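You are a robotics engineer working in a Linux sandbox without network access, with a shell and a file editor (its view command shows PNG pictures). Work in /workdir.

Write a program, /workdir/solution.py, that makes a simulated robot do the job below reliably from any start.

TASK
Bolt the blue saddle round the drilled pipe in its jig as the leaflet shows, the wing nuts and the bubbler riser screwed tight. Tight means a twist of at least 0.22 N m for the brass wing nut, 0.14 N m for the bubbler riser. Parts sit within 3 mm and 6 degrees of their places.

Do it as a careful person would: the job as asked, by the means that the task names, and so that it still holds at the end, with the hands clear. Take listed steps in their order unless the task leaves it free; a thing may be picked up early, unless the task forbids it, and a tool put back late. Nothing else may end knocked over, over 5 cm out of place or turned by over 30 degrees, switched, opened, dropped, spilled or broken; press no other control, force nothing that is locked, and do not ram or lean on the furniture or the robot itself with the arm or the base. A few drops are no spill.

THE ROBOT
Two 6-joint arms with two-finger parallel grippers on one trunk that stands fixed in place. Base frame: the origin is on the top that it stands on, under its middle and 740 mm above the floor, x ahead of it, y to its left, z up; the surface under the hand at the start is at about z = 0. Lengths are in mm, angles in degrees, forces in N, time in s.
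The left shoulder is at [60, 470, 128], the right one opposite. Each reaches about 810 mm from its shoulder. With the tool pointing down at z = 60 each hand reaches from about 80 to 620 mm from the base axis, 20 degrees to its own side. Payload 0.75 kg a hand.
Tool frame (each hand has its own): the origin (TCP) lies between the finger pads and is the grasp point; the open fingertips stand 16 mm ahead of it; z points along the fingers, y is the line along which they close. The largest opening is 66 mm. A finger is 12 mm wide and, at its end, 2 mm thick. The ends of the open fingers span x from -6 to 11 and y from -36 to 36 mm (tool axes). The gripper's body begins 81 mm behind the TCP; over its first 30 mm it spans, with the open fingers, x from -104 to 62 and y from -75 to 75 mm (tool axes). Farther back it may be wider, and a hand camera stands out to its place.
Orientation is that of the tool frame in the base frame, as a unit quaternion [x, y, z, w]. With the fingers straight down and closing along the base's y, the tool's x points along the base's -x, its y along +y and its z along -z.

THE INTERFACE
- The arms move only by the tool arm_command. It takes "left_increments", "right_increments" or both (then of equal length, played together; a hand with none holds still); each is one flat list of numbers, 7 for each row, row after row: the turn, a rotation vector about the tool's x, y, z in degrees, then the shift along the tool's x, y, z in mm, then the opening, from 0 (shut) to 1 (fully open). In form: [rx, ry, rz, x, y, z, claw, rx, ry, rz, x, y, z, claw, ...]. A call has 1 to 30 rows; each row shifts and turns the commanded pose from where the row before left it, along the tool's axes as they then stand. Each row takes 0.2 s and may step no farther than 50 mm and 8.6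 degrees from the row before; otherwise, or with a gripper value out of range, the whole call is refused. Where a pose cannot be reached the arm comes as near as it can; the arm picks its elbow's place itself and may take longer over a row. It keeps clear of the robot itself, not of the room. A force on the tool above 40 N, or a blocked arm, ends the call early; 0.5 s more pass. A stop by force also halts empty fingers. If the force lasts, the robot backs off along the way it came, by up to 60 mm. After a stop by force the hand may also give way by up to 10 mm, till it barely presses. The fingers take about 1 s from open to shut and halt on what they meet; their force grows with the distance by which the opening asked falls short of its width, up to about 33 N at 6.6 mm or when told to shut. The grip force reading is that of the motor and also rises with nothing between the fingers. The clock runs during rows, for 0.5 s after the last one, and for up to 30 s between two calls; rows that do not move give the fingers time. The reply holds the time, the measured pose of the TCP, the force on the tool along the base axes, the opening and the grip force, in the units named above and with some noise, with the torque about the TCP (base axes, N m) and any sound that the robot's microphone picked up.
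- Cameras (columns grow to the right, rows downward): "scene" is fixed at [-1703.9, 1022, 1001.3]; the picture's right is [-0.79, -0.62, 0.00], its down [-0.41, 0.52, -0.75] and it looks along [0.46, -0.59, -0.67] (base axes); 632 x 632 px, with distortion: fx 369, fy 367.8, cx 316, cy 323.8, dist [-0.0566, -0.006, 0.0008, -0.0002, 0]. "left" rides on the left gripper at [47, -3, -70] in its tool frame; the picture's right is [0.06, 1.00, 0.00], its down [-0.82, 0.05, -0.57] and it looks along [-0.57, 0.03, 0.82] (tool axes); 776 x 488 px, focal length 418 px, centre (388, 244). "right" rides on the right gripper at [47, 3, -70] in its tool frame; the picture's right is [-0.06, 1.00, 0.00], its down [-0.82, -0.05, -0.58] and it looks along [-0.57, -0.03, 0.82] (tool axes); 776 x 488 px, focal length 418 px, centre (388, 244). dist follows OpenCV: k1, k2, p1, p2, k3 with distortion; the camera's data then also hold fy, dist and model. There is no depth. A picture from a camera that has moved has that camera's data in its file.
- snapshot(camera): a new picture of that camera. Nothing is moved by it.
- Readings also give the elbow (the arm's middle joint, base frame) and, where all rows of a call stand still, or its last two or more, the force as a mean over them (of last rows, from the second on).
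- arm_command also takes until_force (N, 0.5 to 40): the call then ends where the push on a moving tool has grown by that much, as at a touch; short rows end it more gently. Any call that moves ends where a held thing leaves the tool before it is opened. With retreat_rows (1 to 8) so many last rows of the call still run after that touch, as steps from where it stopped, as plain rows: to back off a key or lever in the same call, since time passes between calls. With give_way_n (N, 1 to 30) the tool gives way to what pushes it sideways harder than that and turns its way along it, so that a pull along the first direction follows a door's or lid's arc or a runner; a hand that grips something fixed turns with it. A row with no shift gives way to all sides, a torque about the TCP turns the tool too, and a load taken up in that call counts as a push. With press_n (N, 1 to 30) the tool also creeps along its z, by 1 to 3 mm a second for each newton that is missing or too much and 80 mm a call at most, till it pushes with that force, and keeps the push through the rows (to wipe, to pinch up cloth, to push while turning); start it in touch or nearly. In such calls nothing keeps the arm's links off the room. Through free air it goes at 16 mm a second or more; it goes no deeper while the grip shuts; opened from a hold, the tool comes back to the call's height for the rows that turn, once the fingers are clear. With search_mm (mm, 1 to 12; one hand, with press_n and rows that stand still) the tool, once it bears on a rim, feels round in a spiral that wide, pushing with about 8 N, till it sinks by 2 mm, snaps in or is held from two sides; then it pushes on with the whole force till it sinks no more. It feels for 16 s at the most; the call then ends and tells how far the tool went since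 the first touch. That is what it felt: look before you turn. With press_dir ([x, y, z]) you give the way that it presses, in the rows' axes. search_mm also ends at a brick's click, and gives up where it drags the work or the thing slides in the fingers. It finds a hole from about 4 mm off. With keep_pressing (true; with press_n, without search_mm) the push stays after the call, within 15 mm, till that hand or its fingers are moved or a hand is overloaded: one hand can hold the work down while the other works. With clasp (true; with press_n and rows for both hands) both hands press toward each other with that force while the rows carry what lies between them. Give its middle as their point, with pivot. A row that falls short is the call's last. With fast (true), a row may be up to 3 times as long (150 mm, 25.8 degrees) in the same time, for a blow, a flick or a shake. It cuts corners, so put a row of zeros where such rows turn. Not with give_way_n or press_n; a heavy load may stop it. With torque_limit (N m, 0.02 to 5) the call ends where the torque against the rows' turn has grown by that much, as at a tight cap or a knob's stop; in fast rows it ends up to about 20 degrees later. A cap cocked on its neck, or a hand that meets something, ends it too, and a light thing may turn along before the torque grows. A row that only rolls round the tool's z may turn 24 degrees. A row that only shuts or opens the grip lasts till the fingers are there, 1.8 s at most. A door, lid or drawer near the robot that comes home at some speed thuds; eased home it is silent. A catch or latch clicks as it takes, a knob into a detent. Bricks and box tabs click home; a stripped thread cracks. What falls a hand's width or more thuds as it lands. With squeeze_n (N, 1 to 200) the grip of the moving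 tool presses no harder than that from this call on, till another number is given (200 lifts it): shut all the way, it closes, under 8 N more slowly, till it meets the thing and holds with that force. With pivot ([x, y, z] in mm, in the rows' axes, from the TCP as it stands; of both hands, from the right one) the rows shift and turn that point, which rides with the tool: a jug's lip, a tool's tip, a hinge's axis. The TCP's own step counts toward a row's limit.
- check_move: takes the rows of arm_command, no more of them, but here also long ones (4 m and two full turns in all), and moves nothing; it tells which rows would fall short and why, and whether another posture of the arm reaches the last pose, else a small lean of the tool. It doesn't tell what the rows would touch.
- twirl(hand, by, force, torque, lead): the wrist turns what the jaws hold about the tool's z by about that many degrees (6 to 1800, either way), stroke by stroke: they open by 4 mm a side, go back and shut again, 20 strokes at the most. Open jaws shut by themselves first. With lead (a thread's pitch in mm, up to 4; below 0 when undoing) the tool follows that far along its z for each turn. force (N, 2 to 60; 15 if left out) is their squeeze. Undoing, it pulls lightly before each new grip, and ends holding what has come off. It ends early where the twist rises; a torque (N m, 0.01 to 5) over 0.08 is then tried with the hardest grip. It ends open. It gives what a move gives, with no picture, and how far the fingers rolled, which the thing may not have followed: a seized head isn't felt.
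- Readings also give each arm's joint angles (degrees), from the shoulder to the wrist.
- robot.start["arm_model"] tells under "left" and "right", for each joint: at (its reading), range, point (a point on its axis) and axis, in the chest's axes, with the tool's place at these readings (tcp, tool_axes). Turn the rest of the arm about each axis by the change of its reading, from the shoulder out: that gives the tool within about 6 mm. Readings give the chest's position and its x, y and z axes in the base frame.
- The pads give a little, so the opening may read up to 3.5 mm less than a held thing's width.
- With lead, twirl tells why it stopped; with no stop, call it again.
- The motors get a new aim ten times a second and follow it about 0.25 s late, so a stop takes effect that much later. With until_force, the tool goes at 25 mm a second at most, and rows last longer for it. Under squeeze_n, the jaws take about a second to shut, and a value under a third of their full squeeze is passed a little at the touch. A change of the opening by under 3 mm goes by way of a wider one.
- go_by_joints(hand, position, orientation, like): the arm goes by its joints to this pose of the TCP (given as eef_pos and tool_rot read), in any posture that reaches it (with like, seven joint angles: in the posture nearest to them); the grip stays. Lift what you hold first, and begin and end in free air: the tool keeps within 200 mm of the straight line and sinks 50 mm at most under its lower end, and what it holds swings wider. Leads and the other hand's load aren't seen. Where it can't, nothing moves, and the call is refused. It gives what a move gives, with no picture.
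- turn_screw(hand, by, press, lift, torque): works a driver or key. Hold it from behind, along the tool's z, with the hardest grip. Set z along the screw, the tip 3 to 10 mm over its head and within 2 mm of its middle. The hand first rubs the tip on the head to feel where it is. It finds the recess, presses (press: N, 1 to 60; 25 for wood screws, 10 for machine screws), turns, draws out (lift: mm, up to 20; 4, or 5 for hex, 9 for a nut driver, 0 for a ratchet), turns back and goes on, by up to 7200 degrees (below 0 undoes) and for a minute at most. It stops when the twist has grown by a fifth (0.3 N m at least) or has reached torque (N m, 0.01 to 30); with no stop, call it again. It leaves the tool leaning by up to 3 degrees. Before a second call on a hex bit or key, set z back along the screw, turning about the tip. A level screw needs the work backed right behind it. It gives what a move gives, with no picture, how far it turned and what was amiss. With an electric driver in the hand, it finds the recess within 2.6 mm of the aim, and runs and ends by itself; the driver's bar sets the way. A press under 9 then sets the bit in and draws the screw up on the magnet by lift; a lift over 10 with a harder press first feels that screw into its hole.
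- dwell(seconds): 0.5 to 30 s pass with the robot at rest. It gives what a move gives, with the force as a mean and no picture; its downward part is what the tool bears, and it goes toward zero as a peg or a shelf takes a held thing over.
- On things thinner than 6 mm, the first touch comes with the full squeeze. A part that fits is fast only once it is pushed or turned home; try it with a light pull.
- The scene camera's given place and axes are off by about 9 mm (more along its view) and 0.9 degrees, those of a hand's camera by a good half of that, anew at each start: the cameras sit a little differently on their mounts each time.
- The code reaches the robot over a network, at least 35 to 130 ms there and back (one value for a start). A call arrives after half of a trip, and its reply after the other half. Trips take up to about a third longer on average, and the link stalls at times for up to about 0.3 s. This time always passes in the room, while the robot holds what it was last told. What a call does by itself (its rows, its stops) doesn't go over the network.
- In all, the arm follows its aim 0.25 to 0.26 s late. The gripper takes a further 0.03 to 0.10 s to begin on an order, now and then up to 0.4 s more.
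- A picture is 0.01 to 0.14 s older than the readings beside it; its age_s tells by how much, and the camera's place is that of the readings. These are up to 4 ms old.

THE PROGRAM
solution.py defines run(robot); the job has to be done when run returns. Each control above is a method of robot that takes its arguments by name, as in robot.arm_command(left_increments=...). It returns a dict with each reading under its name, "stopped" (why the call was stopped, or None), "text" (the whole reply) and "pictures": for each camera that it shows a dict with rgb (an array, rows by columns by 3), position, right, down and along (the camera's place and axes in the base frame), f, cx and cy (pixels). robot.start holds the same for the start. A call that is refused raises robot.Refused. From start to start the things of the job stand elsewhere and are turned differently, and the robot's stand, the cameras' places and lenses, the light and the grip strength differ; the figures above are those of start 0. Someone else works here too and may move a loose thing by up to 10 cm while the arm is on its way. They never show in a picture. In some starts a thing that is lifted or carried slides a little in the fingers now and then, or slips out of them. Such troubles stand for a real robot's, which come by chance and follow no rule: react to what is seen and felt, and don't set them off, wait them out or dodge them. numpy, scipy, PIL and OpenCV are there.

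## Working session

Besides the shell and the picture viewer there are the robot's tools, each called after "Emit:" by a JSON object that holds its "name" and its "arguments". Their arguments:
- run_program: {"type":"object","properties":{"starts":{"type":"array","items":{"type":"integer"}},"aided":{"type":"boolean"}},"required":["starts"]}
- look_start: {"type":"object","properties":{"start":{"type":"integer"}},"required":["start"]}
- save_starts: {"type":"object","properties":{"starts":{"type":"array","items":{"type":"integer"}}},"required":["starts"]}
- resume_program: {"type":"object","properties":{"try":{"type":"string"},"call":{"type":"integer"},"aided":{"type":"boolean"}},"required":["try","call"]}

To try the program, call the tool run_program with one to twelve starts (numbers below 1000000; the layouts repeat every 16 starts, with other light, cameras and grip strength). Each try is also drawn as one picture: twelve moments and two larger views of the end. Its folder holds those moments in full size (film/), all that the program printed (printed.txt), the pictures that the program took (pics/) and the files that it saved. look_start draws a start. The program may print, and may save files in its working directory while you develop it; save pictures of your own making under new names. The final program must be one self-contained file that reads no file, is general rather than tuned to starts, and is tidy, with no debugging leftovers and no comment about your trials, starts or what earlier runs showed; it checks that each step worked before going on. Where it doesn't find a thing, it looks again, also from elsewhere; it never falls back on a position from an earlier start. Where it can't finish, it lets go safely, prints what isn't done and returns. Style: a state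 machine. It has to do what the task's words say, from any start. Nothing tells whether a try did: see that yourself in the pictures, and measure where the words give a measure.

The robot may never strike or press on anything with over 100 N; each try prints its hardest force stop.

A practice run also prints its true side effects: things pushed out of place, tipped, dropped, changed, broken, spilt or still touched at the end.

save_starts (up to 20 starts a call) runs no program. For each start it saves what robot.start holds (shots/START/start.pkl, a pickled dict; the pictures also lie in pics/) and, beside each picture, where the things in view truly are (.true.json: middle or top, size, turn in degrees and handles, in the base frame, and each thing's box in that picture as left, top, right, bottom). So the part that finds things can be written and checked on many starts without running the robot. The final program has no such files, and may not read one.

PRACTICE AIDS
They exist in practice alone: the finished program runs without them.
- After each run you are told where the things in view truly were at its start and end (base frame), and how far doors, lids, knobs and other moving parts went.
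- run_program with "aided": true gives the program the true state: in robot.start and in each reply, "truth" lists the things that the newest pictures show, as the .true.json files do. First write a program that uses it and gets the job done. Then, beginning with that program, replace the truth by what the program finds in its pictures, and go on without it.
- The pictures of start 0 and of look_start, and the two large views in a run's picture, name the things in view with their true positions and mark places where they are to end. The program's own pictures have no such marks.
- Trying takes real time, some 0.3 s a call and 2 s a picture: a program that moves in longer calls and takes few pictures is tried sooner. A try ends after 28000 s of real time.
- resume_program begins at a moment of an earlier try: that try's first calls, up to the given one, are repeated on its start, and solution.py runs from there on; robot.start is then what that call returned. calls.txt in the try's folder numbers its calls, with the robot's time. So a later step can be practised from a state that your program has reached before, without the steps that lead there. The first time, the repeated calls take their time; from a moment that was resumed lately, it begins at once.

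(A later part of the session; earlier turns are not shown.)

```bash
cd /workdir; cat src/h_kinds.py; cat src/f_models.py
```

```text
# ---------------------------------------------------------------- kinds of things

PALE, STEEL, BLACK, WOOD = (0.0, 0.0, 0.085), (0.04, -0.06, 0.1), (-0.04, -0.02, 0.08), (0.15, -0.3, 0.12)
BRASS, ORANGE, GREEN, BLUE = (0.1, -0.58, 0.2), (0.65, -0.42, 0.24), (-0.52, -0.45, 0.19), (-0.4, 0.48, 0.25)
UP = np.array([0.0, 0.0, 1.0])


class Grip:
    """The pads close on a handle of a part; the fingertips reach past its middle by depth.

    tool is the hand's pose in the part's frame as it comes, and hold the part's pose in the hand's frame afterwards:
    a part that is taken askew comes square between the pads.
    """

    def __init__(self, handle, depth, yaw=0, tilt=0, roll=0, skew=0):
        self.handle, self.point, self.width = handle, handle.point, handle.width
        self.depth, self.angles = depth, (yaw, tilt, roll, skew)
        self.cost = handle.cost + 1.5 * handle.depths.index(depth) + abs(skew) / 5
        self.straight = np.hypot(tilt, roll) < 35 and not handle.cost
        self.pad = np.array([PAD_X, 0, FINGERTIP - depth])
        self.opening = min(self.width + (12 if handle.cost < 4 else 8), FULL_OPENING)
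        outer, inner = pose(*self.point, rz=yaw) @ pose(rx=roll), pose(ry=tilt) @ DOWN @ pose(*-self.pad)
        self.tool, self.hold = outer @ pose(rx=skew) @ inner, inv(outer @ inner)


class Handle:
    """A place where a part can be gripped. With no yaws it is round."""

    def __init__(self, point, width, depths, yaws=None, rolls=(0,), tilts=range(-48, 49, 12), skews=(0,), cost=0.0):
        self.point, self.width, self.depths = np.array(point, float), width, depths
        self.yaws, self.rolls, self.tilts, self.skews, self.cost = yaws, rolls, tilts, skews, cost

    def grips(self, place, topples):
        """The grips from above, with the part at a place."""
        upright, level = lean_of(place) < 10, np.degrees(np.arctan2(place[2, 1], place[2, 0]))
        yaws = self.yaws or np.arange(0, 360, 15) + (0 if upright else level)
        tilts = range(-180, 180, 6) if topples and not upright else self.tilts
        angles = grid(yaws, tilts, self.rolls, self.skews)
        turns = Rotation.from_euler("ZXY", np.c_[angles[:, 0], angles[:, 2] + angles[:, 3], angles[:, 1]], degrees=True)
        return [Grip(self, depth, *row) for row in angles[turns.apply(UP) @ place[2, :3] > 0.5] for depth in self.depths]


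class Kind:
    """How to know a thing: its shape, its hues by height, the turn after which it looks the same,
    the radius of the blob that it makes, and the heights at which it may stand."""

    def __init__(self, name, mesh, hues, period, radius, heights=(0.0,), handles=(), topples=True):
        self.name, self.mesh, self.hues, self.period, self.radius = name, mesh, hues, period, radius
        self.heights, self.handles, self.topples = heights, handles, topples
        self.middle = (mesh.points.min(0) + mesh.points.max(0)) / 2
        self.size = norm(mesh.points - self.middle).max()
        self.small = self.size < 30

    def resembles(self, other):
        return any(norm(np.subtract(a, b)[:2]) < 0.15 for a in self.hues.values() for b in other.hues.values())

    def yaws(self, period):
        count = max(int(np.ceil(np.radians(period) * self.size / 5)), 1)
        return np.arange(count) * period / count

    def twins(self, place):
        """The poses in which it looks the same."""
        return [place @ pose(rz=yaw) for yaw in range(0, 360, self.period or 15)]

    def alike(self, a, b):
        """Whether it looks much the same in two poses, apart from their x and y."""
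        spin = wrap(yaw_of(inv(a) @ b), self.period or 1)
        return angle_between(a[:3, 2], b[:3, 2]) < 15 and abs(spin) < 15 and abs(a[2, 3] - b[2, 3]) < 6

    @cached_property
    def faces(self):
        """The normals of its hull, each divided by that face's distance from the centre of weight."""
        normals, offsets = np.split(self.mesh.hull, [3], 1)
        return normals / -(offsets + normals @ self.mesh.cloud.mean(0)[:, None])

    def settled(self, ups):
        """For each direction of it that points up as it is let go on the table, the one that does in the end."""
        for _ in range(12):
            ups = -unit(self.faces[(ups @ self.faces.T).argmin(1)])
        return ups

    def grounded(self, attitude):
        """Its pose on the table, with its middle over the origin."""
        return frame([*-attitude[:2, :3] @ self.middle, -(self.mesh.points @ attitude[2, :3]).min()], attitude)

    @cached_property
    def upright(self):
        """Its poses when it stands as it should."""
        return [pose(z=z, rz=yaw) for z in self.heights for yaw in self.yaws(self.period)]

    @cached_property
    def fallen(self):
        """Its poses when it lies in some other way."""
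        rests, twins = [UP], np.array(self.twins(np.eye(4)))[:, :3, :3]
        for up in self.settled(unit(grid(*[about(1, 0.25) + 0.01] * 3))) if self.topples else ():
            if angle_between((twins @ up)[:, None], np.array(rests)).min() > 14:
                rests.append(up)
        return [pose(rz=yaw) @ self.grounded(pose(0, 0, 0, *swing_to(up, UP)))
                for up in rests[1:] for yaw in self.yaws(360 if up[2] > -0.999 else self.period)]

    @cached_property
    def tumbled(self):
        """Its poses about its middle when it leans on something."""
        leans = range(0, 181 if self.topples else 91, 18)
        tips = [tip for lean in leans for tip in circle(lean, 0, 1 + int(20 * np.sin(np.radians(lean))))]
        return [pose(0, 0, 0, *tip) @ pose(rz=spin) @ pose(*-self.middle)
                for tip in tips for spin in range(0, self.period or 1, 30)]


ACROSS, ALONG = (-90, 90), (0, 180)
BOLTS = Kind("bolt", BOLT, {8: PALE}, 60, 7, handles=[
    Handle((0, 0, 24), 8, (7,)), Handle((0, 0, 20), 8, (3.5, 2, 0.5), cost=2),
    Handle((0, 0, 12), 8, (3.5, 2), cost=5), Handle((0, 0, 2.6), 14, (4, 2), cost=6)])
LOWERS = Kind("lower saddle half", LOWER, {15: BLUE}, 180, 45, handles=[
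    Handle((0, 0, 3.5), 48, (2,), ACROSS), Handle((0, 0, 0.5), 23.5, (2, 0), ALONG, cost=1),
    *(Handle((0, y, 17), 48, (6, 1), ACROSS, cost=4) for y in (-42, -21, 21, 42)),
    *(Handle((x, 0, 3.4), 6.8, (6,), ALONG, ACROSS, cost=1) for x in (-17, 17)),
    *(Handle((x, y, 17.4), 4.6, (6,), ALONG, ACROSS, cost=8) for x in (-17, 17) for y in (-32, 32))])
PIPES = Kind("pipe", PIPE, {25: PALE}, 180, 90, (PIPE_RADIUS, 25.0), topples=False, handles=[
    Handle((x, 0, 0), 2 * PIPE_RADIUS, (4.5,), ALONG, range(-180, 180, 12), cost=abs(x) / 3) for x in (0, -20, 20, -42, 42)])
GROMMETS = Kind("grommet", GROMMET, {13: ORANGE}, 0, 9, (0.0, 8.0), handles=[
    Handle((0, 0, 17.5), 14, (4.5, 2.5, 0.5)), Handle((0, 0, 3.5), 11, (2.5, 0.5), cost=3),
    Handle((0, 0, 9.6), 22, (4, 1.5), cost=7), Handle((0, 0, 10.6), 21.2, (2,), range(0, 360, 30), ACROSS, cost=9)])
OUTLETS = Kind("saddle outlet", OUTLET, {12: BLUE}, 180, 45, handles=[
    Handle((0, 0, 37), 29, (8,), ALONG), Handle((0, 0, 37), 29, (8, 4), cost=1),
    *(Handle((0, y, 4), 48, (6, 1), ACROSS, cost=6) for y in (-42, -21, 21, 42)),
    *(Handle((x, y, 2.3), 4.6, (6,), ALONG, ACROSS, cost=8) for x in (-17, 17) for y in (-32, 32))])
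WASHERS = Kind("washer", WASHER, {1: STEEL, 17: STEEL}, 0, 9, (0.0, 16.0), topples=False, handles=[
    Handle((0, 0, 0.9), 20, (5.5, 3.5, 2, 0.5, -0.7), tilts=(0, 12, 24, 36))])
NUTS = Kind("wing nut", NUT, {10: BRASS}, 180, 9, handles=[
    Handle((0, 0, 6), 14.5, (3, 0.5), ALONG, skews=(0, -12, 12, -24, 24)), Handle((0, 0, 19), 34.5, (4, 2, 0), ACROSS, cost=2),
    Handle((0, 0, 6), 14.5, (3, 0.5), (-165, -150, -30, -15, 15, 30, 150, 165), cost=4),
    Handle((0, 0, 6.3), 12.7, (0.5, -2), ALONG, ACROSS, skews=(0, -15, 15), cost=9),
    Handle((0, 0, -0.5), 16.3, (3, 1), (-120, -90, -60, 60, 90, 120), cost=9),
    *(Handle((x, 0, 19), 8.5, (3, 1), ACROSS, cost=12) for x in (-13, 13))])
RISERS = Kind("bubbler riser", RISER, {15: BLACK, 78: GREEN}, 0, 12, handles=[
    Handle((0, 0, 72), 26.3, (8, 5)), *(Handle((0, 0, z), 21, (7, 4), cost=4) for z in (48, 20))])
RACKS = Kind("washer board", RACK, {8: WOOD}, 360, 70, topples=False)
CRADLES = Kind("pipe rest", CRADLE, {10: WOOD}, 180, 90, topples=False)


class Thing:
    """Something on the bench. A part that is fitted also has a seat: its pose in the jig's frame."""

    def __init__(self, mesh, place, kind=None, merit=1.0):
        self.mesh, self.pose, self.kind, self.merit = mesh, place, kind, merit
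        self.seat = None

    @property
    def middle(self):
        return apply(self.pose, self.kind.middle)

    def distance(self, points):
        """How far points lie outside its box."""
        planes = self.mesh.box.planes
        return (apply(inv(self.pose), points) @ planes[:, :3].T + planes[:, 3]).max(-1)

    def pierces(self, other):
        """Whether it would have to stand inside another thing."""
        points = apply(inv(self.pose) @ other.pose, other.mesh.cloud)
        points = points[norm(points - self.kind.middle) < self.kind.size]
        return bool(((points @ self.mesh.hull[:, :3].T + self.mesh.hull[:, 3]).max(1) < -3.5).any())

    def body(self, picture):
        return self.mesh, picture.view @ self.pose

    def grips(self):
        return [grip for handle in self.kind.handles for grip in handle.grips(self.pose, self.kind.topples)]

    def pinches(self):
        """Makeshift grips on whatever of it stands out toward the hand, for a part that lies in a tight spot."""
        grips, tips = [], [tip for lean in (0, 18, 34, 50) for tip in circle(lean, 0, 1 + lean // 3)]
        for tip, spin, reach in product(tips, range(0, 360, 20), (5, 9)):
            axes = self.pose[:3, :3].T @ turn(tip) @ turn([0, 0, spin])
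            points = self.mesh.cloud @ axes
            end = points[:, 2].max() - reach
            points = points[points[:, 2] > end]
            aside = np.abs(points[:, 0] - points[:, 0].mean())
            across, core = points[aside < 6, 1], points[(aside < 4) & (points[:, 2] > end + 2)]
            if len(core):
                left, right = core[core[:, 1] < across.min() + 0.8], core[core[:, 1] > across.max() - 0.8]
                pairs = [(a, b) for a in left for b in right if angle_between(b - a, [0, 1, 0]) < 20]
                if pairs and 2 < np.ptp(across) < 50:
                    point = np.mean(pairs, (0, 1))
                    point[1], depth = (across.min() + across.max()) / 2, point[2] - end
                    yaw, roll, tilt = Rotation.from_matrix(axes).as_euler("ZXY", degrees=True)
                    grips.append(Grip(Handle(axes @ point, np.ptp(across), (depth,), cost=30 - reach), depth, yaw, tilt, roll))
        return grips


# ---------------------------------------------------------------- the leaflet's steps

class Step:
    """A part and its seat in the jig's frame.

    On its way down the part passes gates: heights over its seat at which it must be centred, on the seat or on the
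    part of an earlier step. It is let go at the height release, and then has some play along and about its axes.
    A part with a thread has its pitch, the twist that makes it tight, and the handle by which it is turned.
    """

    def __init__(self, kind, seat, gates, release, play, pitch=0.0, twist=0.0, handle=None):
        self.kind, self.seat, self.gates, self.release, self.play = kind, seat, gates, release, np.array(play)
        self.entry, self.base = gates[0]
        self.pitch, self.twist, self.handle = pitch, twist, handle
        self.part, self.tight, self.passes, self.turned = None, False, 0, 0.0

    @property
    def height(self):
        return self.part.seat[2, 3] - self.seat[2, 3]

    @property
    def done(self):
        return bool(self.part) and (self.tight or not self.twist)

    def mouth(self):
        """Where its part, as it truly sits, takes the next one: at its top, or at the grommet's flange."""
        return apply(self.part.seat, (9.6 if self.kind is GROMMETS else self.kind.mesh.points[:, 2].max()) * UP)[:2]

    def aim(self):
        """The seat, centred on the part that it is entered on."""
        return frame([*self.base.mouth(), self.seat[2, 3]], self.seat) if self.base else self.seat

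    def sits_well(self):
        """Whether its part is in its place. The pipe may have rolled, since it can be turned back where it lies."""
        seat = self.part.seat
        centred = self.kind is not GROMMETS or norm(self.mouth() - self.base.mouth()) < 1.6
        return (centred and norm(seat[:2, 3] - self.aim()[:2, 3]) < 3.5 and self.height < max(self.release, 0) + 3
                and lean_of(seat) < (35 if self.kind is PIPES else 4 + 2 * self.play[3]))


def leaflet_steps():
    sides = (POST_X, -POST_X)
    bolts = [Step(BOLTS, pose(x, 0, POST_TOP - 5), [(5, None)], -2, (0.7, 0.7, 0.3, 1.5, 1.5, 10)) for x in sides]
    lower = Step(LOWERS, pose(z=25.5, rz=90), [(25.6, None)], -1, (1, 1, 1, 1.5, 1.5, 1.5))
    pipe = Step(PIPES, pose(z=47.6, rz=90), [(20, None)], 2, (1, 0.5, 0.7, 4, 0.5, 0.5))
    grommet = Step(GROMMETS, pose(z=55.8), [(8.5, pipe), (2.5, pipe)], 0.5, (1, 1, 1, 5, 5, 1))
    outlet = Step(OUTLETS, pose(z=49.3, rz=90), [(16.9, None), (7, grommet)], 0.7, (1, 1, 1, 3, 1, 1))
    washers = [Step(WASHERS, pose(x, 0, 54.4), [(11.8, bolt)], 4, (0.7, 0.7, 2, 5, 5, 1)) for x, bolt in zip(sides, bolts)]
    nuts = [Step(NUTS, pose(x, 0, 56.2), [(10, bolt)], 7, (0.7, 0.7, 1.5, 1.5, 1.5, 12), 1.25, 0.22,
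                 Handle((0, 0, 10), 14.5, (3,))) for x, bolt in zip(sides, bolts)]
    riser = Step(RISERS, pose(z=82.6), [(10.8, outlet)], 6, (1, 1, 1.5, 1.5, 1.5, 1), 1.81, 0.14, RISERS.handles[0])
    return [*bolts, lower, pipe, grommet, outlet, *washers, *nuts, riser]
# ---------------------------------------------------------------- the things of the job

POST_X, POST_TOP, BOARD_TOP = 40.0, 40.0, 16.0
FLANGE, FLANGE_GAP, PIPE_RADIUS, PRINT_ANGLE = 4.6, 2.5, 16.7, 48.5


def jig_solids():
    """x runs from post to post, y along the pipe."""
    solids = [block(-62.2, 62.2, -125.15, 125.15, 0, BOARD_TOP, lines={0: 0.15})]
    for a in (-1, 1):
        post = [circle(13, BOARD_TOP), circle(13, POST_TOP), hexagon(14.4, POST_TOP), hexagon(14.4, POST_TOP - 5)]
        solids += [Solid(post, trust=0.15, lines={0: 0, 1: 2, 2: 1, 3: 0}).moved(pose(x=a * POST_X)),
                   block(-29.85, 29.85, a * 101.4, a * 115.9, BOARD_TOP, 50.3, trust=0.5, lines={0: 0}),
                   block(-29.85, 29.85, a * 80.1, a * 101.4, BOARD_TOP, 28.8, trust=0.3, lines={0: 0})]
        for b in (-1, 1):
            solids += [block(b * 17.8, b * 29.85, a * 80.1, a * 101.4, 28.8, 44.1, trust=0.3, lines={0: 0}),
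                       spot(3.4, 12, 2).moved(pose(b * 53.5, a * 116.8, BOARD_TOP + 0.3))]
    return solids


def arch():
    """Half a saddle, about the pipe's axis (x)."""
    inner, outer, top = 16.9, 21.4, FLANGE_GAP + FLANGE
    a, b = (np.linspace(s, np.pi - s, 13) for s in (np.arcsin(top / outer), np.arcsin(FLANGE_GAP / inner)))
    bend = np.c_[-outer * np.cos(a), outer * np.sin(a), -inner * np.cos(b), inner * np.sin(b)]
    return strap(24, [(-53, top, -53, FLANGE_GAP), *bend, (53, top, 53, FLANGE_GAP)])


def bolt_holes(z):
    return [spot(4.75, trust=1.5).moved(pose(y=side * POST_X, z=z)) for side in (-1, 1)]


def pipe_solids():
    mouth = circle(6.2, 0, 24)
    mouth[:, 2] = np.sqrt(PIPE_RADIUS ** 2 - mouth[:, 1] ** 2)
    tube = lathe([(13.3, -100), (PIPE_RADIUS, -100), (PIPE_RADIUS, 100), (13.3, 100)], 48, lines={0: 0.5, 3: 0.5})
    return [tube.moved(pose(ry=90)), Solid([mouth, mouth + [0, 0, 0.02]], trust=0, lines={1: 3})]


def nut_solids():
    wing = [(7.6, 4.2), (11.2, 6.5), (15.4, 12), (17.25, 19.1), (15.1, 22.6), (9.8, 22.1), (8.8, 20.4), (6.25, 12.7)]
    wing = Solid([[(x, y, z) for x, z in wing] for y in (1.5, -1.5)])
    return [lathe([(8.15, 0), (6.65, 12.7), (4.25, 12.7), (4.25, 1)], 24, lines={0: 0.3, 3: 0}), wing, wing.moved(pose(rz=180))]


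def rack_solids():
    """The board with a ridge under each washer and a holder at its other end."""
    ridges = [block(-22, 22, y - 4, y + 4, 8, 16, trust=0.3, lines={0: 0}) for y in RIDGES]
    holder = lathe([(12, 8), (12, 16), (6.35, 16), (6.35, 8)], 24, trust=0.5, lines={0: 0, 3: 0})
    return [block(-26, 26, -85, 85, 0, 8, lines={0: 0.2}), *ridges, holder.moved(pose(y=55))]


def cradle_solids():
    """The pipe rest: two V-blocks on a bar."""
    cheek = Solid([[(x, 19.5, 4), (x, 28, 12.5), (x, 19.5, 21), (x, 11, 12.5)] for x in (-10, 10)])
    solids = [block(-55, 55, -7, 7, 0, 8, lines={0: 0.3})]
    for x in (-65, 65):
        solids += [block(x - 10, x + 10, -28, 28, 0, 8, trust=0.5), cheek.moved(pose(x)), cheek.moved(pose(x, rz=180))]
    return solids


RIDGES = (0.0, -55.0)
TURRET = Mesh([lathe([(108, 0), (108, 20), (76, 20), (76, 75), (58, 75), (58, 160)], 16)])
MAST = Mesh([lathe([(55, 0), (55, 60), (40, 60), (40, 560)], 16)])
CRADLE = Mesh(cradle_solids())
LEAFLET = Mesh([Solid([[(0, y, 0), (193, y, 0), (153, y, 265)] for y in (210, -210)], lines={0: 0.3, 1: 0.3})])
JIG = Mesh(jig_solids())
RACK = Mesh(rack_solids())
BOARDS = {JIG: BOARD_TOP, RACK: 8.0}
BOLT = Mesh([Solid([hexagon(13.05, 0, 6), hexagon(13.05, 5.3, 6)], lines={0: 0.2}),
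             lathe([(4, 5.3), (4, 29.3), (3, 31.2)], 24, lines={0: 0.3, 2: 1.5})])
LOWER = Mesh([arch().moved(pose(z=22.2, ry=180)), block(-24, 24, -11.75, 11.75, 0, 4, trust=0.2), *bolt_holes(19.7)])
PIPE = Mesh(pipe_solids())
GROMMET = Mesh([lathe([(5.5, 0), (5.5, 8.5), (11, 8.5), (11, 10.8), (7, 10.8), (7, 20.3), (6.2, 21.2), (3.3, 21.2), (3.3, 12)],
                      24, lines={0: 0.2, 3: 0.4, 4: 0.2, 6: 0.3, 7: 2, 8: 0})])
OUTLET = Mesh([arch().moved(pose(z=-FLANGE_GAP)), *bolt_holes(FLANGE),
               lathe([(14.55, 12), (14.55, 43.4), (14, 44), (11.9, 44), (10.9, 43), (10.9, 22)], lines={0: 0, 5: 0})])
WASHER = Mesh([lathe([(10, 0), (10, 1.8), (4.5, 1.8), (4.5, 0)], 32, lines={0: 0.1, 3: 0})])
NUT = Mesh(nut_solids())
RISER = Mesh([lathe([(10.3, 0), (10.5, 14), (10.5, 62.7)], lines={0: 0.3, 1: 0, 2: 0}),
              lathe([(13.5, 62.7), (12.4, 79.8)], trust=0.3),
              lathe([(11, 84.7), (11, 86.5), (4, 88)], lines={0: 0.3, 2: 0})])
```

```bash
cd /workdir; cat src/j_room.py; cat dev/g.sh; cat dev/t71.py dev/t72.py dev/t87.py
```

```text
# ---------------------------------------------------------------- keeping clear of things

CRUISE, HOVER, TOUCH = 100.0, 50.0, 1.5


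class Space:
    """The room that some things and the table leave free. The table may be touched."""

    def __init__(self, things):
        self.points = np.concatenate([apply(thing.pose, thing.mesh.cloud) for thing in things]).astype(np.float32).T.copy()

    def gaps(self, tool, solids):
        """For each solid that rides with the tool, its distance from the nearest thing or the table, 20 at most."""
        view, out = inv(tool).astype(np.float32), []
        points = view[:3, :3] @ self.points + view[:3, 3:]
        points = points.compress((np.abs(points[:2]) < 150).all(0), 1)
        for solid in solids:
            near = points.compress(((points > solid.bounds[0] - 20) & (points < solid.bounds[1] + 20)).all(0), 1)
            out.append(min((solid.planes[:, :3] @ near + solid.planes[:, 3:]).max(0).min(initial=20),
                           (solid.rings @ tool[2, :3]).min() + tool[2, 3] + TOUCH))
        return np.array(out)

    def crowding(self, tool, opening):
        """A cost that grows as the hand nears things. The blades of the fingers may come closest."""
        gaps = self.gaps(tool, hand_solids(opening))
        blades, rest = gaps[:2].min(), gaps[2:].min()
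        if blades < 0.3 or rest < 5:
            return np.inf
        return (max(4 - blades, 0) / 2) ** 2 + (max(18 - rest, 0) / 6) ** 2


def raised(arm, tool, height):
    """The pose lifted by height, and drawn in as far as the arm's reach then demands."""
    inward = unit(SHOULDER[:2] - tool[:2, 3])
    for drawn in np.arange(0, 200, 10) if height > 0 else ():
        lifted = pose(*drawn * inward, height) @ tool
        if arm.strain(lifted) < 4:
            return lifted
    return tool


def aside(arm, tool, azimuth):
    """The pose swung about the shoulder until it lies no farther toward the mast than an azimuth."""
    excess = arm.joints(tool)[0] - azimuth
    return pose(*SHOULDER, rz=-excess) @ pose(*-SHOULDER) @ tool if excess > 0 else tool


def route(arm, space, goal, solids):
    """The lowest way to a pose that passes well clear of all things. By the mast, the hand may have to turn aside."""
    start = arm.tool
    corners = np.concatenate([solid.rings.reshape(-1, 3) for solid in solids])
    floor = CRUISE if norm(goal[:2, 3] - start[:2, 3]) > 60 else 0
    best = (-np.inf, None)
    for level, azimuth in grid(np.arange(floor, 290, 20), (180, 72)):
        first, last = (raised(arm, t, level - apply(t, corners)[:, 2].min()) for t in (start, goal))
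        stops = first, aside(arm, first, azimuth), aside(arm, last, azimuth), last
        across = [t for a, b in zip(stops, stops[1:]) if a is not b for t in (*arm.arc(a, b, 42, 7.5), b)]
        least = min(space.gaps(t, solids).min() for t in [first, *across])
        if least > best[0] + 0.5:
            best = least, arm.path(start, first, 30, 7.5) + across + arm.path(last, goal, 25, 7.5)
        if least > 18:
            break
    if best[0] < 3:
        raise Barred("there is no free way")
    return best[1]


def helix(arm, axis, hold, wrists, heights):
    """Tool poses that keep a held part on an upright axis, for some angles of the wrist and heights of the part."""
    zero = arm.joints(axis @ inv(hold))[5]
    return [axis @ pose(z=z, rz=zero - wrist) @ inv(hold) for wrist, z in np.broadcast(wrists, heights)]


# ---------------------------------------------------------------- choosing grips

def awkwardness(arm, tool, back):
    """How badly a pose suits the arm, and the pose from which it is approached."""
    lean = lean_of(tool @ DOWN)
    return arm.strain(tool) + 0.5 * arm.strain(back) + (lean / 22) ** 2 if lean < 65 else np.inf


def choose_grip(arm, space, thing, grips, leaving, tried):
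    """The grip, if any, that best suits the place where a thing is and the cost of leaving it elsewhere.
    Poses of the hand that have been tried before are shunned."""
    itself = Space([thing])

    def reach(grip):
        tool = thing.pose @ grip.tool
        repeats = sum(norm(gap(tool, other)) < 20 for other in tried if norm(tool[:3, 3] - other[:3, 3]) < 12)
        return grip.cost + awkwardness(arm, tool, tool @ pose(z=-HOVER)) + 5 * repeats ** 2

    def room(grip):
        tool = thing.pose @ grip.tool
        return np.inf if itself.gaps(tool, hand_solids(grip.width + 3)).min() < 0.2 else space.crowding(tool, grip.opening)

    def way(grip):
        return sum(space.crowding(thing.pose @ grip.tool @ pose(z=-back), grip.opening) for back in (20, HOVER))

    def key(grip):
        yaw, tilt, roll, _ = grip.angles
        return grip.handle, grip.depth, yaw % (thing.kind.period or 15), tilt, roll

    def allowed(grip):
        return 0 if all(arm.allows(thing.pose @ grip.tool @ pose(z=-back), grip.opening) for back in (0, HOVER)) else np.inf

    alike = {key(grip): grip for grip in grips}
    leave = cache(lambda k: leaving(alike[k]))
    grip, cost = cheapest(grips, reach, room, way, lambda grip: leave(key(grip)), allowed)
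    print('  grip', thing.kind.name, round(cost, 1), grip and (grip.point, grip.pad, grip.angles))  #dbg
    return grip


def choose_goal(arm, space, goals, grip, hold, penalty=lambda goal: 0):
    """Of some poses for a held part, the one at which the hand best lets go, and its cost."""
    return cheapest(goals, penalty, lambda goal: awkwardness(arm, goal @ inv(hold), pose(z=HOVER) @ goal @ inv(hold)),
                    lambda goal: space.crowding(pose(z=0.5) @ goal @ inv(hold), grip.width + 6))


LEANS = np.array([pose(rx=roll) @ pose(ry=tilt) @ DOWN for roll, tilt in grid(about(48, 12), about(60, 6))])


def choose_rest(arm, space, kind, spot, grip, hold):
    """The pose at which to let go of a part over the table so that it settles most nearly upright, and its cost.
    Where the fingertips reach past it, it has to drop a little. If it has to lie, its top should point at the arm."""
    attitudes = LEANS @ hold
    ups = attitudes[:, 2, :3]
    rests = kind.settled(ups)
    falls = angle_between(ups, rests)
    bottom = (ups @ kind.mesh.points.T).min(1)
    under = [bottom - (ups @ apply(inv(hold), solid.rings.reshape(-1, 3)).T).min(1) for solid in hand_solids(grip.width + 6)]
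    drops = np.maximum(np.max(under[:2], 0) - TOUCH, 0)
    costs = angle_between(rests, UP) / 3 + (falls / 10) ** 2 + (angle_between(LEANS[:, :3, 2], -UP) / 22) ** 2 + drops
    clear = np.max(under[2:], 0) < drops - 4
    sure = angle_between(kind.settled(unit(ups + 0.4 * (ups - rests))), rests) < 10
    penalties, goals = {}, []
    for i in sorted(np.flatnonzero(clear), key=lambda i: costs[i] + 100 * ~sure[i])[:3]:
        place = kind.grounded(attitudes[i] @ pose(0, 0, 0, *unit(swing_to(rests[i], ups[i])) * min(falls[i], 3)))
        for yaw in range(0, 360, 45):
            goals.append(pose(*spot + 1.1 * drops[i] * UP, rz=yaw) @ place)
            outward = goals[-1][:2, 2] @ unit(spot[:2] - SHOULDER[:2])
            penalties[id(goals[-1])] = costs[i] + 100 * ~sure[i] + 3 * (1 + outward)
    return choose_goal(arm, space, goals, grip, hold, lambda goal: penalties[id(goal)])
#!/bin/bash
# g.sh RUN REGEX : matching lines of a log, compactly
grep -E "$2" /workdir/runs/$1/out.txt | sed 's/np.float64//g; s/np.int64//g; s/array//g; s/  */ /g' | cut -c1-${W:-170}
from lib import *
import lib,sys
run=sys.argv[1];a,b=int(sys.argv[2]),int(sys.argv[3])
V,L=load('/workdir/runs/'+run)
for i in range(a,b):
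    n,kw,r=L[i]
    if n=='snapshot': print(i,'snap');continue
    k={x:y for x,y in kw.items() if x not in('right_increments','like','hand','orientation')}
    rows=np.reshape(kw.get('right_increments',[]),(-1,7))
    print(i,n,len(rows),{x:(np.round(y,1) if x=="position" else y) for x,y in k.items()},r['time_s'],r['right_eef_pos'],r['right_joint angles'],r['right_wrist_force'],r['right_opening'],[l[:200] for l in r['text'].split('\n') if not l.startswith(('left_','right_','chest','time'))] if len(sys.argv)>4 else '')
    if len(sys.argv)>5: print(rows)
from lib import *
import lib,sys
run=sys.argv[1];ids=eval(sys.argv[2]);mm=float(sys.argv[3]) if len(sys.argv)>3 else 35
J=job_at(run);F=pickle.load(open(f'/workdir/runs/{run}/fits.pkl','rb'));P={p.index:p for p in shots(run,J,ids)}
K={k.name:k for k in globals().values() if isinstance(k,Kind)}
ims=[]
for i in ids:
    fs=[(n,t,m) for n,vs,m,_ in F for j,t,_ in vs if j==i and (len(sys.argv)<5 or sys.argv[4] in n)]
    if not fs: ims.append(cv2.resize(P[i].rgb[...,::-1],(400,400)));continue
    n,t,m=max(fs,key=lambda f:f[2]);T=Thing(K[n].mesh,P[i].camera@t,K[n])
    ims.append(crop(P[i],T.middle,mm,[T],400,label=f'{n} {m:.2f}',spacing=2))
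sheet(ims,3,1)
from lib import *
run=sys.argv[1];V,L=load('/workdir/runs/'+run)
ims=[]
for i in eval(sys.argv[2]):
    im=cv2.imread(V[i]['file']);cv2.putText(im,str(i),(5,20),0,.7,(0,255,255),2);ims.append(im)
while len(ims)%2: ims.append(ims[0]*0)
cv2.imwrite('/workdir/v/a.png',np.vstack([np.hstack(ims[k:k+2]) for k in range(0,len(ims),2)]))
```

```bash
cd /workdir; grep -n "" runs/033_start47/out.txt | grep -E ">>|TROUBLE" | awk -F: '{print $1": "$2}' | cut -c1-80 | tail -70
```

```text
141: >> choose grommet 297.1
143: >> true_pipe saddle outlet 297.1
146: >> choose saddle outlet 301.7
148: >> fetch saddle outlet 301.7
155: >> fit saddle outlet 316.5
178: >> check saddle outlet 389.1
182: >> choose saddle outlet 389.1
184: >> fetch washer 389.1
191: >> fit washer 404.9
200: >> check washer 427.7
205: >> choose washer 427.7
207: >> fetch washer 427.7
214: >> fit washer 444.6
245: TROUBLE the arm was stopped
246: >> recover washer 520.6
247: >> set_down washer 522.2
250: >> choose washer 538.0
252: >> review washer 538.0
253: >> check washer 538.0
259: >> choose washer 547.0
261: >> fetch washer 547.0
262: >> find washer 547.0
265: >> fetch washer 572.2
272: >> fit washer 584.4
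280: >> check washer 604.0
285: >> choose washer 604.0
287: >> fetch wing nut 604.0
294: >> fit wing nut 618.5
329: TROUBLE the wing nut does not go in
330: >> recover wing nut 709.9
331: >> set_down wing nut 712.2
334: >> choose wing nut 723.9
336: >> review wing nut 723.9
337: >> check washer 723.9
343: >> choose washer 733.1
345: >> fetch wing nut 733.1
346: >> find wing nut 733.1
349: >> fetch wing nut 758.7
356: >> fit wing nut 773.5
391: TROUBLE the wing nut does not go in
392: >> recover wing nut 864.0
393: >> set_down wing nut 866.4
396: >> choose wing nut 878.6
398: >> review wing nut 878.6
399: >> check washer 878.6
405: >> choose washer 888.1
407: >> fetch wing nut 888.1
408: >> find wing nut 888.1
411: >> fetch wing nut 916.9
418: >> fit wing nut 931.6
453: TROUBLE the wing nut does not go in
454: >> recover wing nut 1017.5
455: >> set_down wing nut 1019.9
458: >> choose wing nut 1032.0
460: >> review wing nut 1032.0
461: >> check washer 1032.0
467: >> choose washer 1041.4
469: >> fetch wing nut 1041.4
470: >> find wing nut 1041.4
473: >> fetch wing nut 1070.1
480: >> fit wing nut 1084.5
516: >> check wing nut 1176.7
521: >> choose wing nut 1187.8
523: >> fetch wing nut 1187.8
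530: >> fit wing nut 1211.1
542: >> check wing nut 1252.4
546: >> choose wing nut 1264.1
548: >> true_pipe wing nut 1264.1
552: TROUBLE the pipe does not lie true
553: >> give_up wing nut 1290.0
```

```bash
cd /workdir; sed -n '191,345p' runs/033_start47/out.txt | sed 's/np.float64//g; s/np.int64//g; s/array//g; s/  */ /g' | cut -c1-190
```

```text
>> fit washer 404.9
 load 0.67 18.4 [-0.07 0.06 -0.35 0.05 -0.13 0.44]
 seated bolt 0.0 0.0 [-0. -0. 0. -0. 0. 0.] [40.26 -0.53 34.97 0.83 -0.4 7.76] [([340.0, -190.0, 51.0], -30.0, 1, [35.0, 66.0])]
 load 0.72 18.4 [ 0.04 -0.11 -0.49 0.41 -1.58 0.7 ]
 gate 11.8 (0, 0) [-0. 0.] jig 0 [ 0.14 0.68 14.67 0.31 -0.17 0.4 ]
 at [ 0.04 0.21 9.4 -0.12 0.35 0.35] [-2.5, -1.8, 0.9]
 at [-0.84 -0.26 5.81 -0.47 0.72 0.39] [-1.5, -2.3, 1.4]
 at [-0.13 -0.06 5.01 -0.47 0.72 0.39] [-0.2, -0.5, 0.7]
 load 0.64 18.4 [-0.01 0.23 -0.25 0.48 -0.36 0.57]
>> check washer 427.7
 seated washer 0.73 0.89 [ 0.14 1.43 0.73 0.87 0.05 -0.01] [40.24 0.44 55.13 0.87 -0.19 29.79] [([340.0, -189.0, 56.0], -39.0, 1, [55.0, 58.0])]
 seated bolt 0.67 0.67 [ 0.19 0.51 0.01 -0.99 0.17 -0.36] [40.45 -0.02 34.98 -0.15 -0.16 7.4 ] [([340.0, -190.0, 51.0], -30.0, 0, [35.0, 66.0])]
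 seated bolt 0.0 0.0 [ 0. 0. -0. 0. -0. 0.] [-39.73 -0.22 34.91 0.5 0.13 -2.35] [([340.0, -190.0, 51.0], -30.0, 0, [35.0, 66.0])]
 seated saddle outlet 0.7 0.7 [ 0.23 1.02 -0.18 0.23 0.74 0.26] [ 0.99 -0.43 49.18 -0.87 -0.9 90.12] [([301.0, -190.0, 72.0], 90.0, 1, [49.0, 95.0])]
>> choose washer 427.7
== choose washer @ call 354 shot 78
>> fetch washer 427.7
 grip washer 3.3 (([0. , 0. , 0.9]), ([ 2.5, 0. , 12.5]), ((300), (12), (0), (0)))
 pick 16 True 0.77 0.97 [ 0.1 0.37 -0.08 -0.01 -0. -0.91]
 pick 2 True 0.8 0.96 [ 0. -0.04 0.33 -0.06 -0.08 1.17]
 settled [-0.07 0.5 -0.81 0.1 0.09 0.16]
 shut 18.8 32.9 [-0.15 0.3 -0.62 0.2 0.04 0.09]
 load 0.57 18.8 [-1.53 0.1 0.18 -0.14 1.92 0.39]
>> fit washer 444.6
 load 0.69 18.8 [-0.2 -0.13 -0.2 -0.19 0.69 0.63]
 seated bolt 0.0 0.0 [ 0. 0. -0. 0. 0. 0.] [-39.73 -0.22 34.91 0.5 0.13 -2.35] [([260.0, -190.0, 51.0], -150.0, 0, [35.0, 66.0])]
 load 0.73 18.8 [-0.06 0.23 -0.03 -0. -0.06 -1.17]
 gate 11.8 (0, 0) [ 0. -0.] jig 0.9431133244572014 [ 0.47 -0.03 14.03 0.13 -0.06 -0. ]
 at [ 0.63 -0.32 11.05 -0.3 0.11 -0.05] [-1.6, -3.8, 6.7]
 at [ 1.84 -0.03 9.55 -0.71 0.03 0.03] [-1.9, -1.6, 10.3]
 load 0.77 18.6 [-0.03 0.01 -0.67 -0.05 -1.35 0.06]
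 gate 11.8 (0, 0) [ 0. -0.] jig 0.9483253828116825 [ 0.05 -0.18 13.91 -0.07 -0.12 -0.02]
 at [ 0.73 -0. 10.14 -0.53 -0.08 -0.33] [-2.1, -2.0, 4.8]
 at [ 0.76 0.37 9.76 -0.8 0.17 -0.21] [-2.1, -4.4, 8.3]
 load 0.7 18.6 [-0.1 -0.04 0.21 -0.18 0.95 0.08]
 gate 11.8 (0.8, 0) [ 0. -0.] jig 0.9244810895573708 [ 0.87 0.32 13.85 0.22 0.25 -0.29]
 at [ 1.91 0.09 9.95 -0.21 0.17 -0.12] [-0.5, -2.2, 3.3]
 at [ 2.28 -0.19 9.46 -0.57 0.19 -0.14] [-1.3, -2.5, 7.4]
 load 0.7 18.6 [-0.04 -0.01 0.08 -0.08 0.09 -0.1 ]
 gate 11.8 (-0.8, 0) [ 0. -0.] jig 0.9363882078064812 [-0.75 0.51 14.43 0.29 -0.09 -0.07]
 at [-0.83 -0.56 9.37 -0.46 0.21 -0.05] [-1.5, -2.5, 5.7]
 at [-0.82 -0.61 8.1 -0.82 0.49 -0.3 ] [-0.9, -1.2, 7.3]
 at [-0.2 -0.46 7. -0.98 0.42 -0.2 ] [-2.6, -3.3, 11.8]
 at [ 0.14 0.16 5.63 -1.41 0.6 -0.24] [-3.5, -4.8, 16.0]
 slid? 0.25 0.36 [ 0.13 -0.08 0.62 -0.87 30.23 1.61]
 load 0.36 18.1 [ 0.13 -0.08 0.62 -0.87 30.23 1.61]
 slid? 0.25 0.36 [-7.43 0.35 -1.7 0.76 40.16 -2. ]
 load 0.36 18.1 [-7.43 0.35 -1.7 0.76 40.16 -2. ]
 gate 11.8 (0, 0.8) [-0. -0.] jig 0.5585613792531946 [ 0.07 1.62 14.53 0.25 -0.46 -0.05]
 at [ 0.75 2.06 13.74 0.08 -0.6 0.12] [-7.6, -14.3, 23.1]
 at [ 1.82 2.68 11.97 0.07 -0.73 -0.05] [-10.4, -19.2, 28.9]
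 slid? 0.15 0.59 [ 0.49 -1.01 4.19 -1.12 40.2 4.29]
 load 0.59 18.2 [ 0.49 -1.01 4.19 -1.12 40.2 4.29]
 ! 429 stopped in row 22 (right hand): the force on the tool passed its limit at 55 N (the readings are from after the stop); the commanded pose is now the measured one ["right joints allow 
TROUBLE the arm was stopped
>> recover washer 520.6
>> set_down washer 522.2
 rest [ 439.23 -502.53 9.95 94.2 -17.42 -59.77] 89.99999999999996
 load 0.6 18.2 [ 0.09 0.07 0.28 0.02 2.11 -0.53]
>> choose washer 538.0
== choose washer @ call 440 shot 90
>> review washer 538.0
>> check washer 538.0
 seated washer 0.0 0.0 [ 0. 0. 0. -0. 0. -0.] [40.24 0.44 55.13 0.87 -0.19 29.79] [([451.0, -503.0, 1.0], -174.0, 0, [0.0, 2.0])]
 seated washer 0.93 0.93 [ 0.67 -1.27 0.23 -3.06 -2.96 -30.24] [40.89 -0.85 55.36 -2.93 -2.4 -0.43] [([341.0, -190.0, 57.0], -40.0, 2, [56.0, 58.0])]
 seated bolt 0.0 0.0 [-0. -0. 0. -0. -0. 0.] [40.45 -0.02 34.98 -0.15 -0.16 7.4 ] [([341.0, -190.0, 51.0], -30.0, 0, [35.0, 66.0])]
 seated bolt 0.0 0.0 [ 0. 0. -0. -0. -0. 0.] [-39.73 -0.22 34.91 0.5 0.13 -2.35] [([341.0, -190.0, 51.0], -30.0, 0, [35.0, 66.0])]
 seated saddle outlet 0.0 0.0 [-0. 0. -0. -0. -0. -0.] [ 0.99 -0.43 49.18 -0.87 -0.9 90.12] [([300.0, -190.0, 72.0], 90.0, 2, [48.0, 95.0])]
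>> choose washer 547.0
== choose washer @ call 447 shot 93
>> fetch washer 547.0
>> find washer 547.0
 hint washer [ 448.15 -497.04 -0.54 -0.02 0.05 2.1 ] 0 0.92 0.65
 found washer [(([ 447.76, -497.13, -0.26, -0.1 , 0.01, -1.94]), 0, (0.86))]
>> fetch washer 572.2
 grip washer 5.9 (([0. , 0. , 0.9]), ([ 2.5, 0. , 15.5]), ((30), (0), (0), (0)))
 pick 16 True 0.9 0.96 [ 0.04 0.01 -0.81 -0.01 0.14 0.47]
 pick 2 True 0.84 0.85 [ 0.08 -0.14 -0.11 -0.09 0.03 -0.32]
 settled [-0.3 -0.25 -0.58 -0.24 0.42 0.18]
 shut 18.7 33.3 [ 0.39 -0.76 -0.69 -0.35 0.39 0.07]
 load 0.7 18.7 [-0.67 0.26 -0.26 0.45 -5.65 -0.22]
>> fit washer 584.4
 load 0.76 18.7 [-0.15 -0.2 -0.25 -0.52 5.37 0.4 ]
 seated bolt 0.0 0.0 [ 0. 0. -0. -0. 0. -0.] [-39.73 -0.22 34.91 0.5 0.13 -2.35] [([260.0, -190.0, 51.0], -150.0, 0, [35.0, 66.0]), ([341.0, -190.0, 51.0], -30.0, 0, [35.0, 66.0])]
 load 0.77 18.7 [ 0.01 -0.02 -0.06 -0.27 0.4 0.11]
 gate 11.8 (0, 0) [-0. -0.] jig 0.7377207313310188 [ 0.2 -0.04 13.08 0.16 -0.01 -0.11]
 at [-0.21 -0.74 8.31 -0.59 0.34 -0.12] [0.1, 0.0, 1.2]
 at [ 0.02 -1.32 4.24 -0.98 0.62 -0.25] [-0.2, -0.2, 2.0]
 load 0.67 18.7 [-0.02 -0.03 -0.01 0. 0.41 0.24]
>> check washer 604.0
 seated washer 0.82 0.82 [-1.22 0.04 -0.77 0.15 -0.38 -0.01] [-40.89 -0.44 53.63 0.2 -0.36 -15.6 ] [([260.0, -190.0, 55.0], 179.0, 1, [54.0, 56.0]), ([340.0, -190.0, 57.0], -40.0, 1, [55.0, 
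 seated bolt 0.27 0.59 [ 0.03 -0.08 -0. 0.12 -0.13 -0.29] [40.48 -0.09 34.98 -0.04 -0.29 7.11] [([260.0, -190.0, 51.0], -150.0, 0, [35.0, 66.0]), ([341.0, -190.0, 51.0], -30.0, 0, [35.0, 66.
 seated bolt 0.64 0.64 [-0.17 0.01 -0.01 -0.21 -0.82 0.47] [-39.91 -0.21 34.9 0.3 -0.68 -1.87] [([260.0, -190.0, 51.0], -150.0, 0, [35.0, 66.0]), ([341.0, -190.0, 51.0], -30.0, 0, [35.0, 66.
 seated saddle outlet 0.72 0.72 [-0.33 -0.21 -0.08 -0.16 -0.33 0.08] [ 0.66 -0.64 49.11 -1.26 -1.03 90.2 ] [([300.0, -190.0, 72.0], 90.0, 1, [48.0, 95.0])]
>> choose washer 604.0
== choose wing nut @ call 490 shot 106
>> fetch wing nut 604.0
 grip wing nut 3.5 (([0., 0., 6.]), ([ 2.5, 0. , 13. ]), ((0), (12), (0), (0)))
 pick 16 True 0.78 0.86 [ 0.14 0.46 0.1 -0.11 -0.1 -0.24]
 pick 2 True 0.83 0.83 [-0.03 0.03 0.26 0.04 0.02 0.37]
 settled [-0.42 0.07 -0.23 -0.42 0.31 -0.5 ]
 shut 13.4 33.0 [-0.52 -0.14 -0.53 -0.59 0.32 -0.5 ]
 load 0.77 13.4 [-1.54 -0.07 -0.14 0.35 -0.05 0.56]
>> fit wing nut 618.5
 load 0.8 13.4 [-0.01 0.25 -0.22 -0.7 -0.04 -0.11]
 seated bolt 0.0 0.0 [-0. -0. 0. 0. -0. -0.] [40.45 -0.02 34.98 -0.15 -0.16 7.4 ] [([260.0, -190.0, 51.0], -150.0, 0, [35.0, 66.0]), ([341.0, -190.0, 51.0], -30.0, 0, [35.0, 66.0])]
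 load 0.73 13.4 [ 0.01 0.08 -0.14 -0.29 -0.13 -0.05]
 gate 10 (0, 0) [ 0. -0.] jig 0.8134644651291423 [-0.22 0.38 11.75 -0.14 0.26 -0.4 ]
 at [ 0.99 1.48 9.45 -0.01 0.04 -0.3 ] [-2.1, -1.6, 6.0]
 at [ 1.35 1.66 9.25 -0.14 0.14 -0.31] [-1.9, -2.3, 8.3]
 load 0.75 13.4 [ 0.03 0.02 0.05 -0.01 0.05 -0.03]
 gate 10 (0, 0) [ 0. -0.] jig 0.8149325753308662 [ 0.06 0.24 11.34 0.11 0.02 -0.26]
 at [-0.11 -0.23 9.73 -0.16 0.2 -0.17] [-1.3, -0.5, 4.4]
 at [ 0.43 0.26 9.53 -0.15 0.09 -0.17] [-2.8, -1.6, 8.6]
 load 0.76 13.4 [ 0.08 0.02 -0.04 -0.02 0.23 -0.03]
 gate 10 (0.8, 0) [ 0. -0.] jig 0.8125347810779002 [ 1.05 0.06 11.69 0.17 -0.2 -0.35]
 at [ 1.77 0.18 9.78 -0.07 0. -0.62] [0.0, -1.5, 4.6]
 at [ 1.77 0.53 9.67 -0.19 -0.01 -0.63] [-2.3, -2.8, 6.0]
 load 0.78 13.4 [-0. -0. -0.03 0. -0.07 0.05]
 gate 10 (-0.8, 0) [ 0. -0.] jig 0.7691831631229515 [-0.71 -0.26 12.21 0.14 -0.26 -0.05]
 at [-0.96 -0.83 9.62 -0.16 0.16 -0.08] [0.0, -0.4, 4.9]
 at [-0.46 -0.32 9.42 -0.16 0.16 -0.08] [-1.7, -3.2, 8.2]
 load 0.78 13.4 [0.04 0.01 0.01 0.03 0.06 0.01]
 gate 10 (0, 0.8) [ 0. -0.] jig 0.7289108959982906 [-0.03 1.21 12.21 0.05 -0.2 -0.07]
 at [ 0.36 0.87 10.01 -0.09 -0.13 0.04] [-1.0, -2.4, 4.7]
 at [ 0.55 1.03 9.8 -0.2 -0.14 0.03] [-2.8, -3.3, 8.3]
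 load 0.79 13.4 [ 0.03 0.02 -0.01 -0.08 0.18 0.01]
 gate 10 (0, -0.8) [ 0. -0.] jig 0.7747218406501607 [ 0.18 -0.37 11.42 0.03 -0.28 -0.11]
 at [-0.77 -0.17 9.55 -0.03 0.18 -0.34] [-1.5, -2.1, 5.2]
 at [-0.37 0.28 9.45 0.09 0.19 -0.31] [-2.9, -2.4, 7.2]
 load 0.78 13.4 [-0.05 0. -0. 0. -0.23 -0.02]
 gate 10 (1.4, 0) [ 0. -0.] jig 0.7692780915813341 [ 1.92 -0. 12. 0.01 -0.28 -0.32]
 at [ 1.51 0.35 9.71 -0.15 0.03 -0.44] [-1.3, -1.4, 2.7]
 at [ 1.57 0.37 9.62 -0.17 0.15 -0.44] [-1.9, -2.5, 5.7]
 load 0.78 13.4 [-0. 0. 0.02 -0.03 -0.02 -0.01]
 gate 10 (-1.4, 0) [ 0. -0.] jig 0.763154056282492 [-1.21 0.38 11.49 -0.12 0.06 0.03]
 at [-1.14 0.04 9.79 -0.26 0.14 0.13] [-1.7, -2.9, 4.7]
 at [-0.34 0.51 9.58 -0.37 0.13 0.12] [-2.9, -3.0, 7.8]
TROUBLE the wing nut does not go in
>> recover wing nut 709.9
>> set_down wing nut 712.2
 rest [ 439.28 -503.07 0.52 0.24 -3.67 -0.02] 3.673093411017645
 load 0.76 13.4 [-0.1 -0.08 0.11 0.27 -0.35 0.17]
>> choose wing nut 723.9
== choose wing nut @ call 598 shot 119
>> review wing nut 723.9
>> check washer 723.9
 seated washer 0.0 0.0 [ 0. 0. 0. -0. -0. 0.] [-40.89 -0.44 53.63 0.2 -0.36 -15.6 ] []
 seated washer 0.92 0.92 [ 0.29 0.08 -0.71 -2.38 -0.87 15.35] [-40.59 -0.37 52.92 -2.01 -1.48 -0.24] [([260.0, -190.0, 55.0], 179.0, 1, [53.0, 56.0])]
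 seated bolt 0.0 0.0 [-0. 0. 0. 0. -0. -0.] [40.45 -0.02 34.98 -0.15 -0.16 7.4 ] [([260.0, -190.0, 51.0], -150.0, 0, [35.0, 66.0])]
 seated bolt 0.0 0.0 [ 0. 0. -0. 0. 0. 0.] [-39.91 -0.21 34.9 0.3 -0.68 -1.87] [([260.0, -190.0, 51.0], -150.0, 0, [35.0, 66.0])]
 seated saddle outlet 0.0 0.0 [ 0. 0. -0. -0. 0. -0.] [ 0.66 -0.64 49.11 -1.26 -1.03 90.2 ] [([300.0, -190.0, 72.0], 90.0, 1, [48.0, 95.0])]
>> choose washer 733.1
== choose wing nut @ call 605 shot 122
>> fetch wing nut 733.1
```

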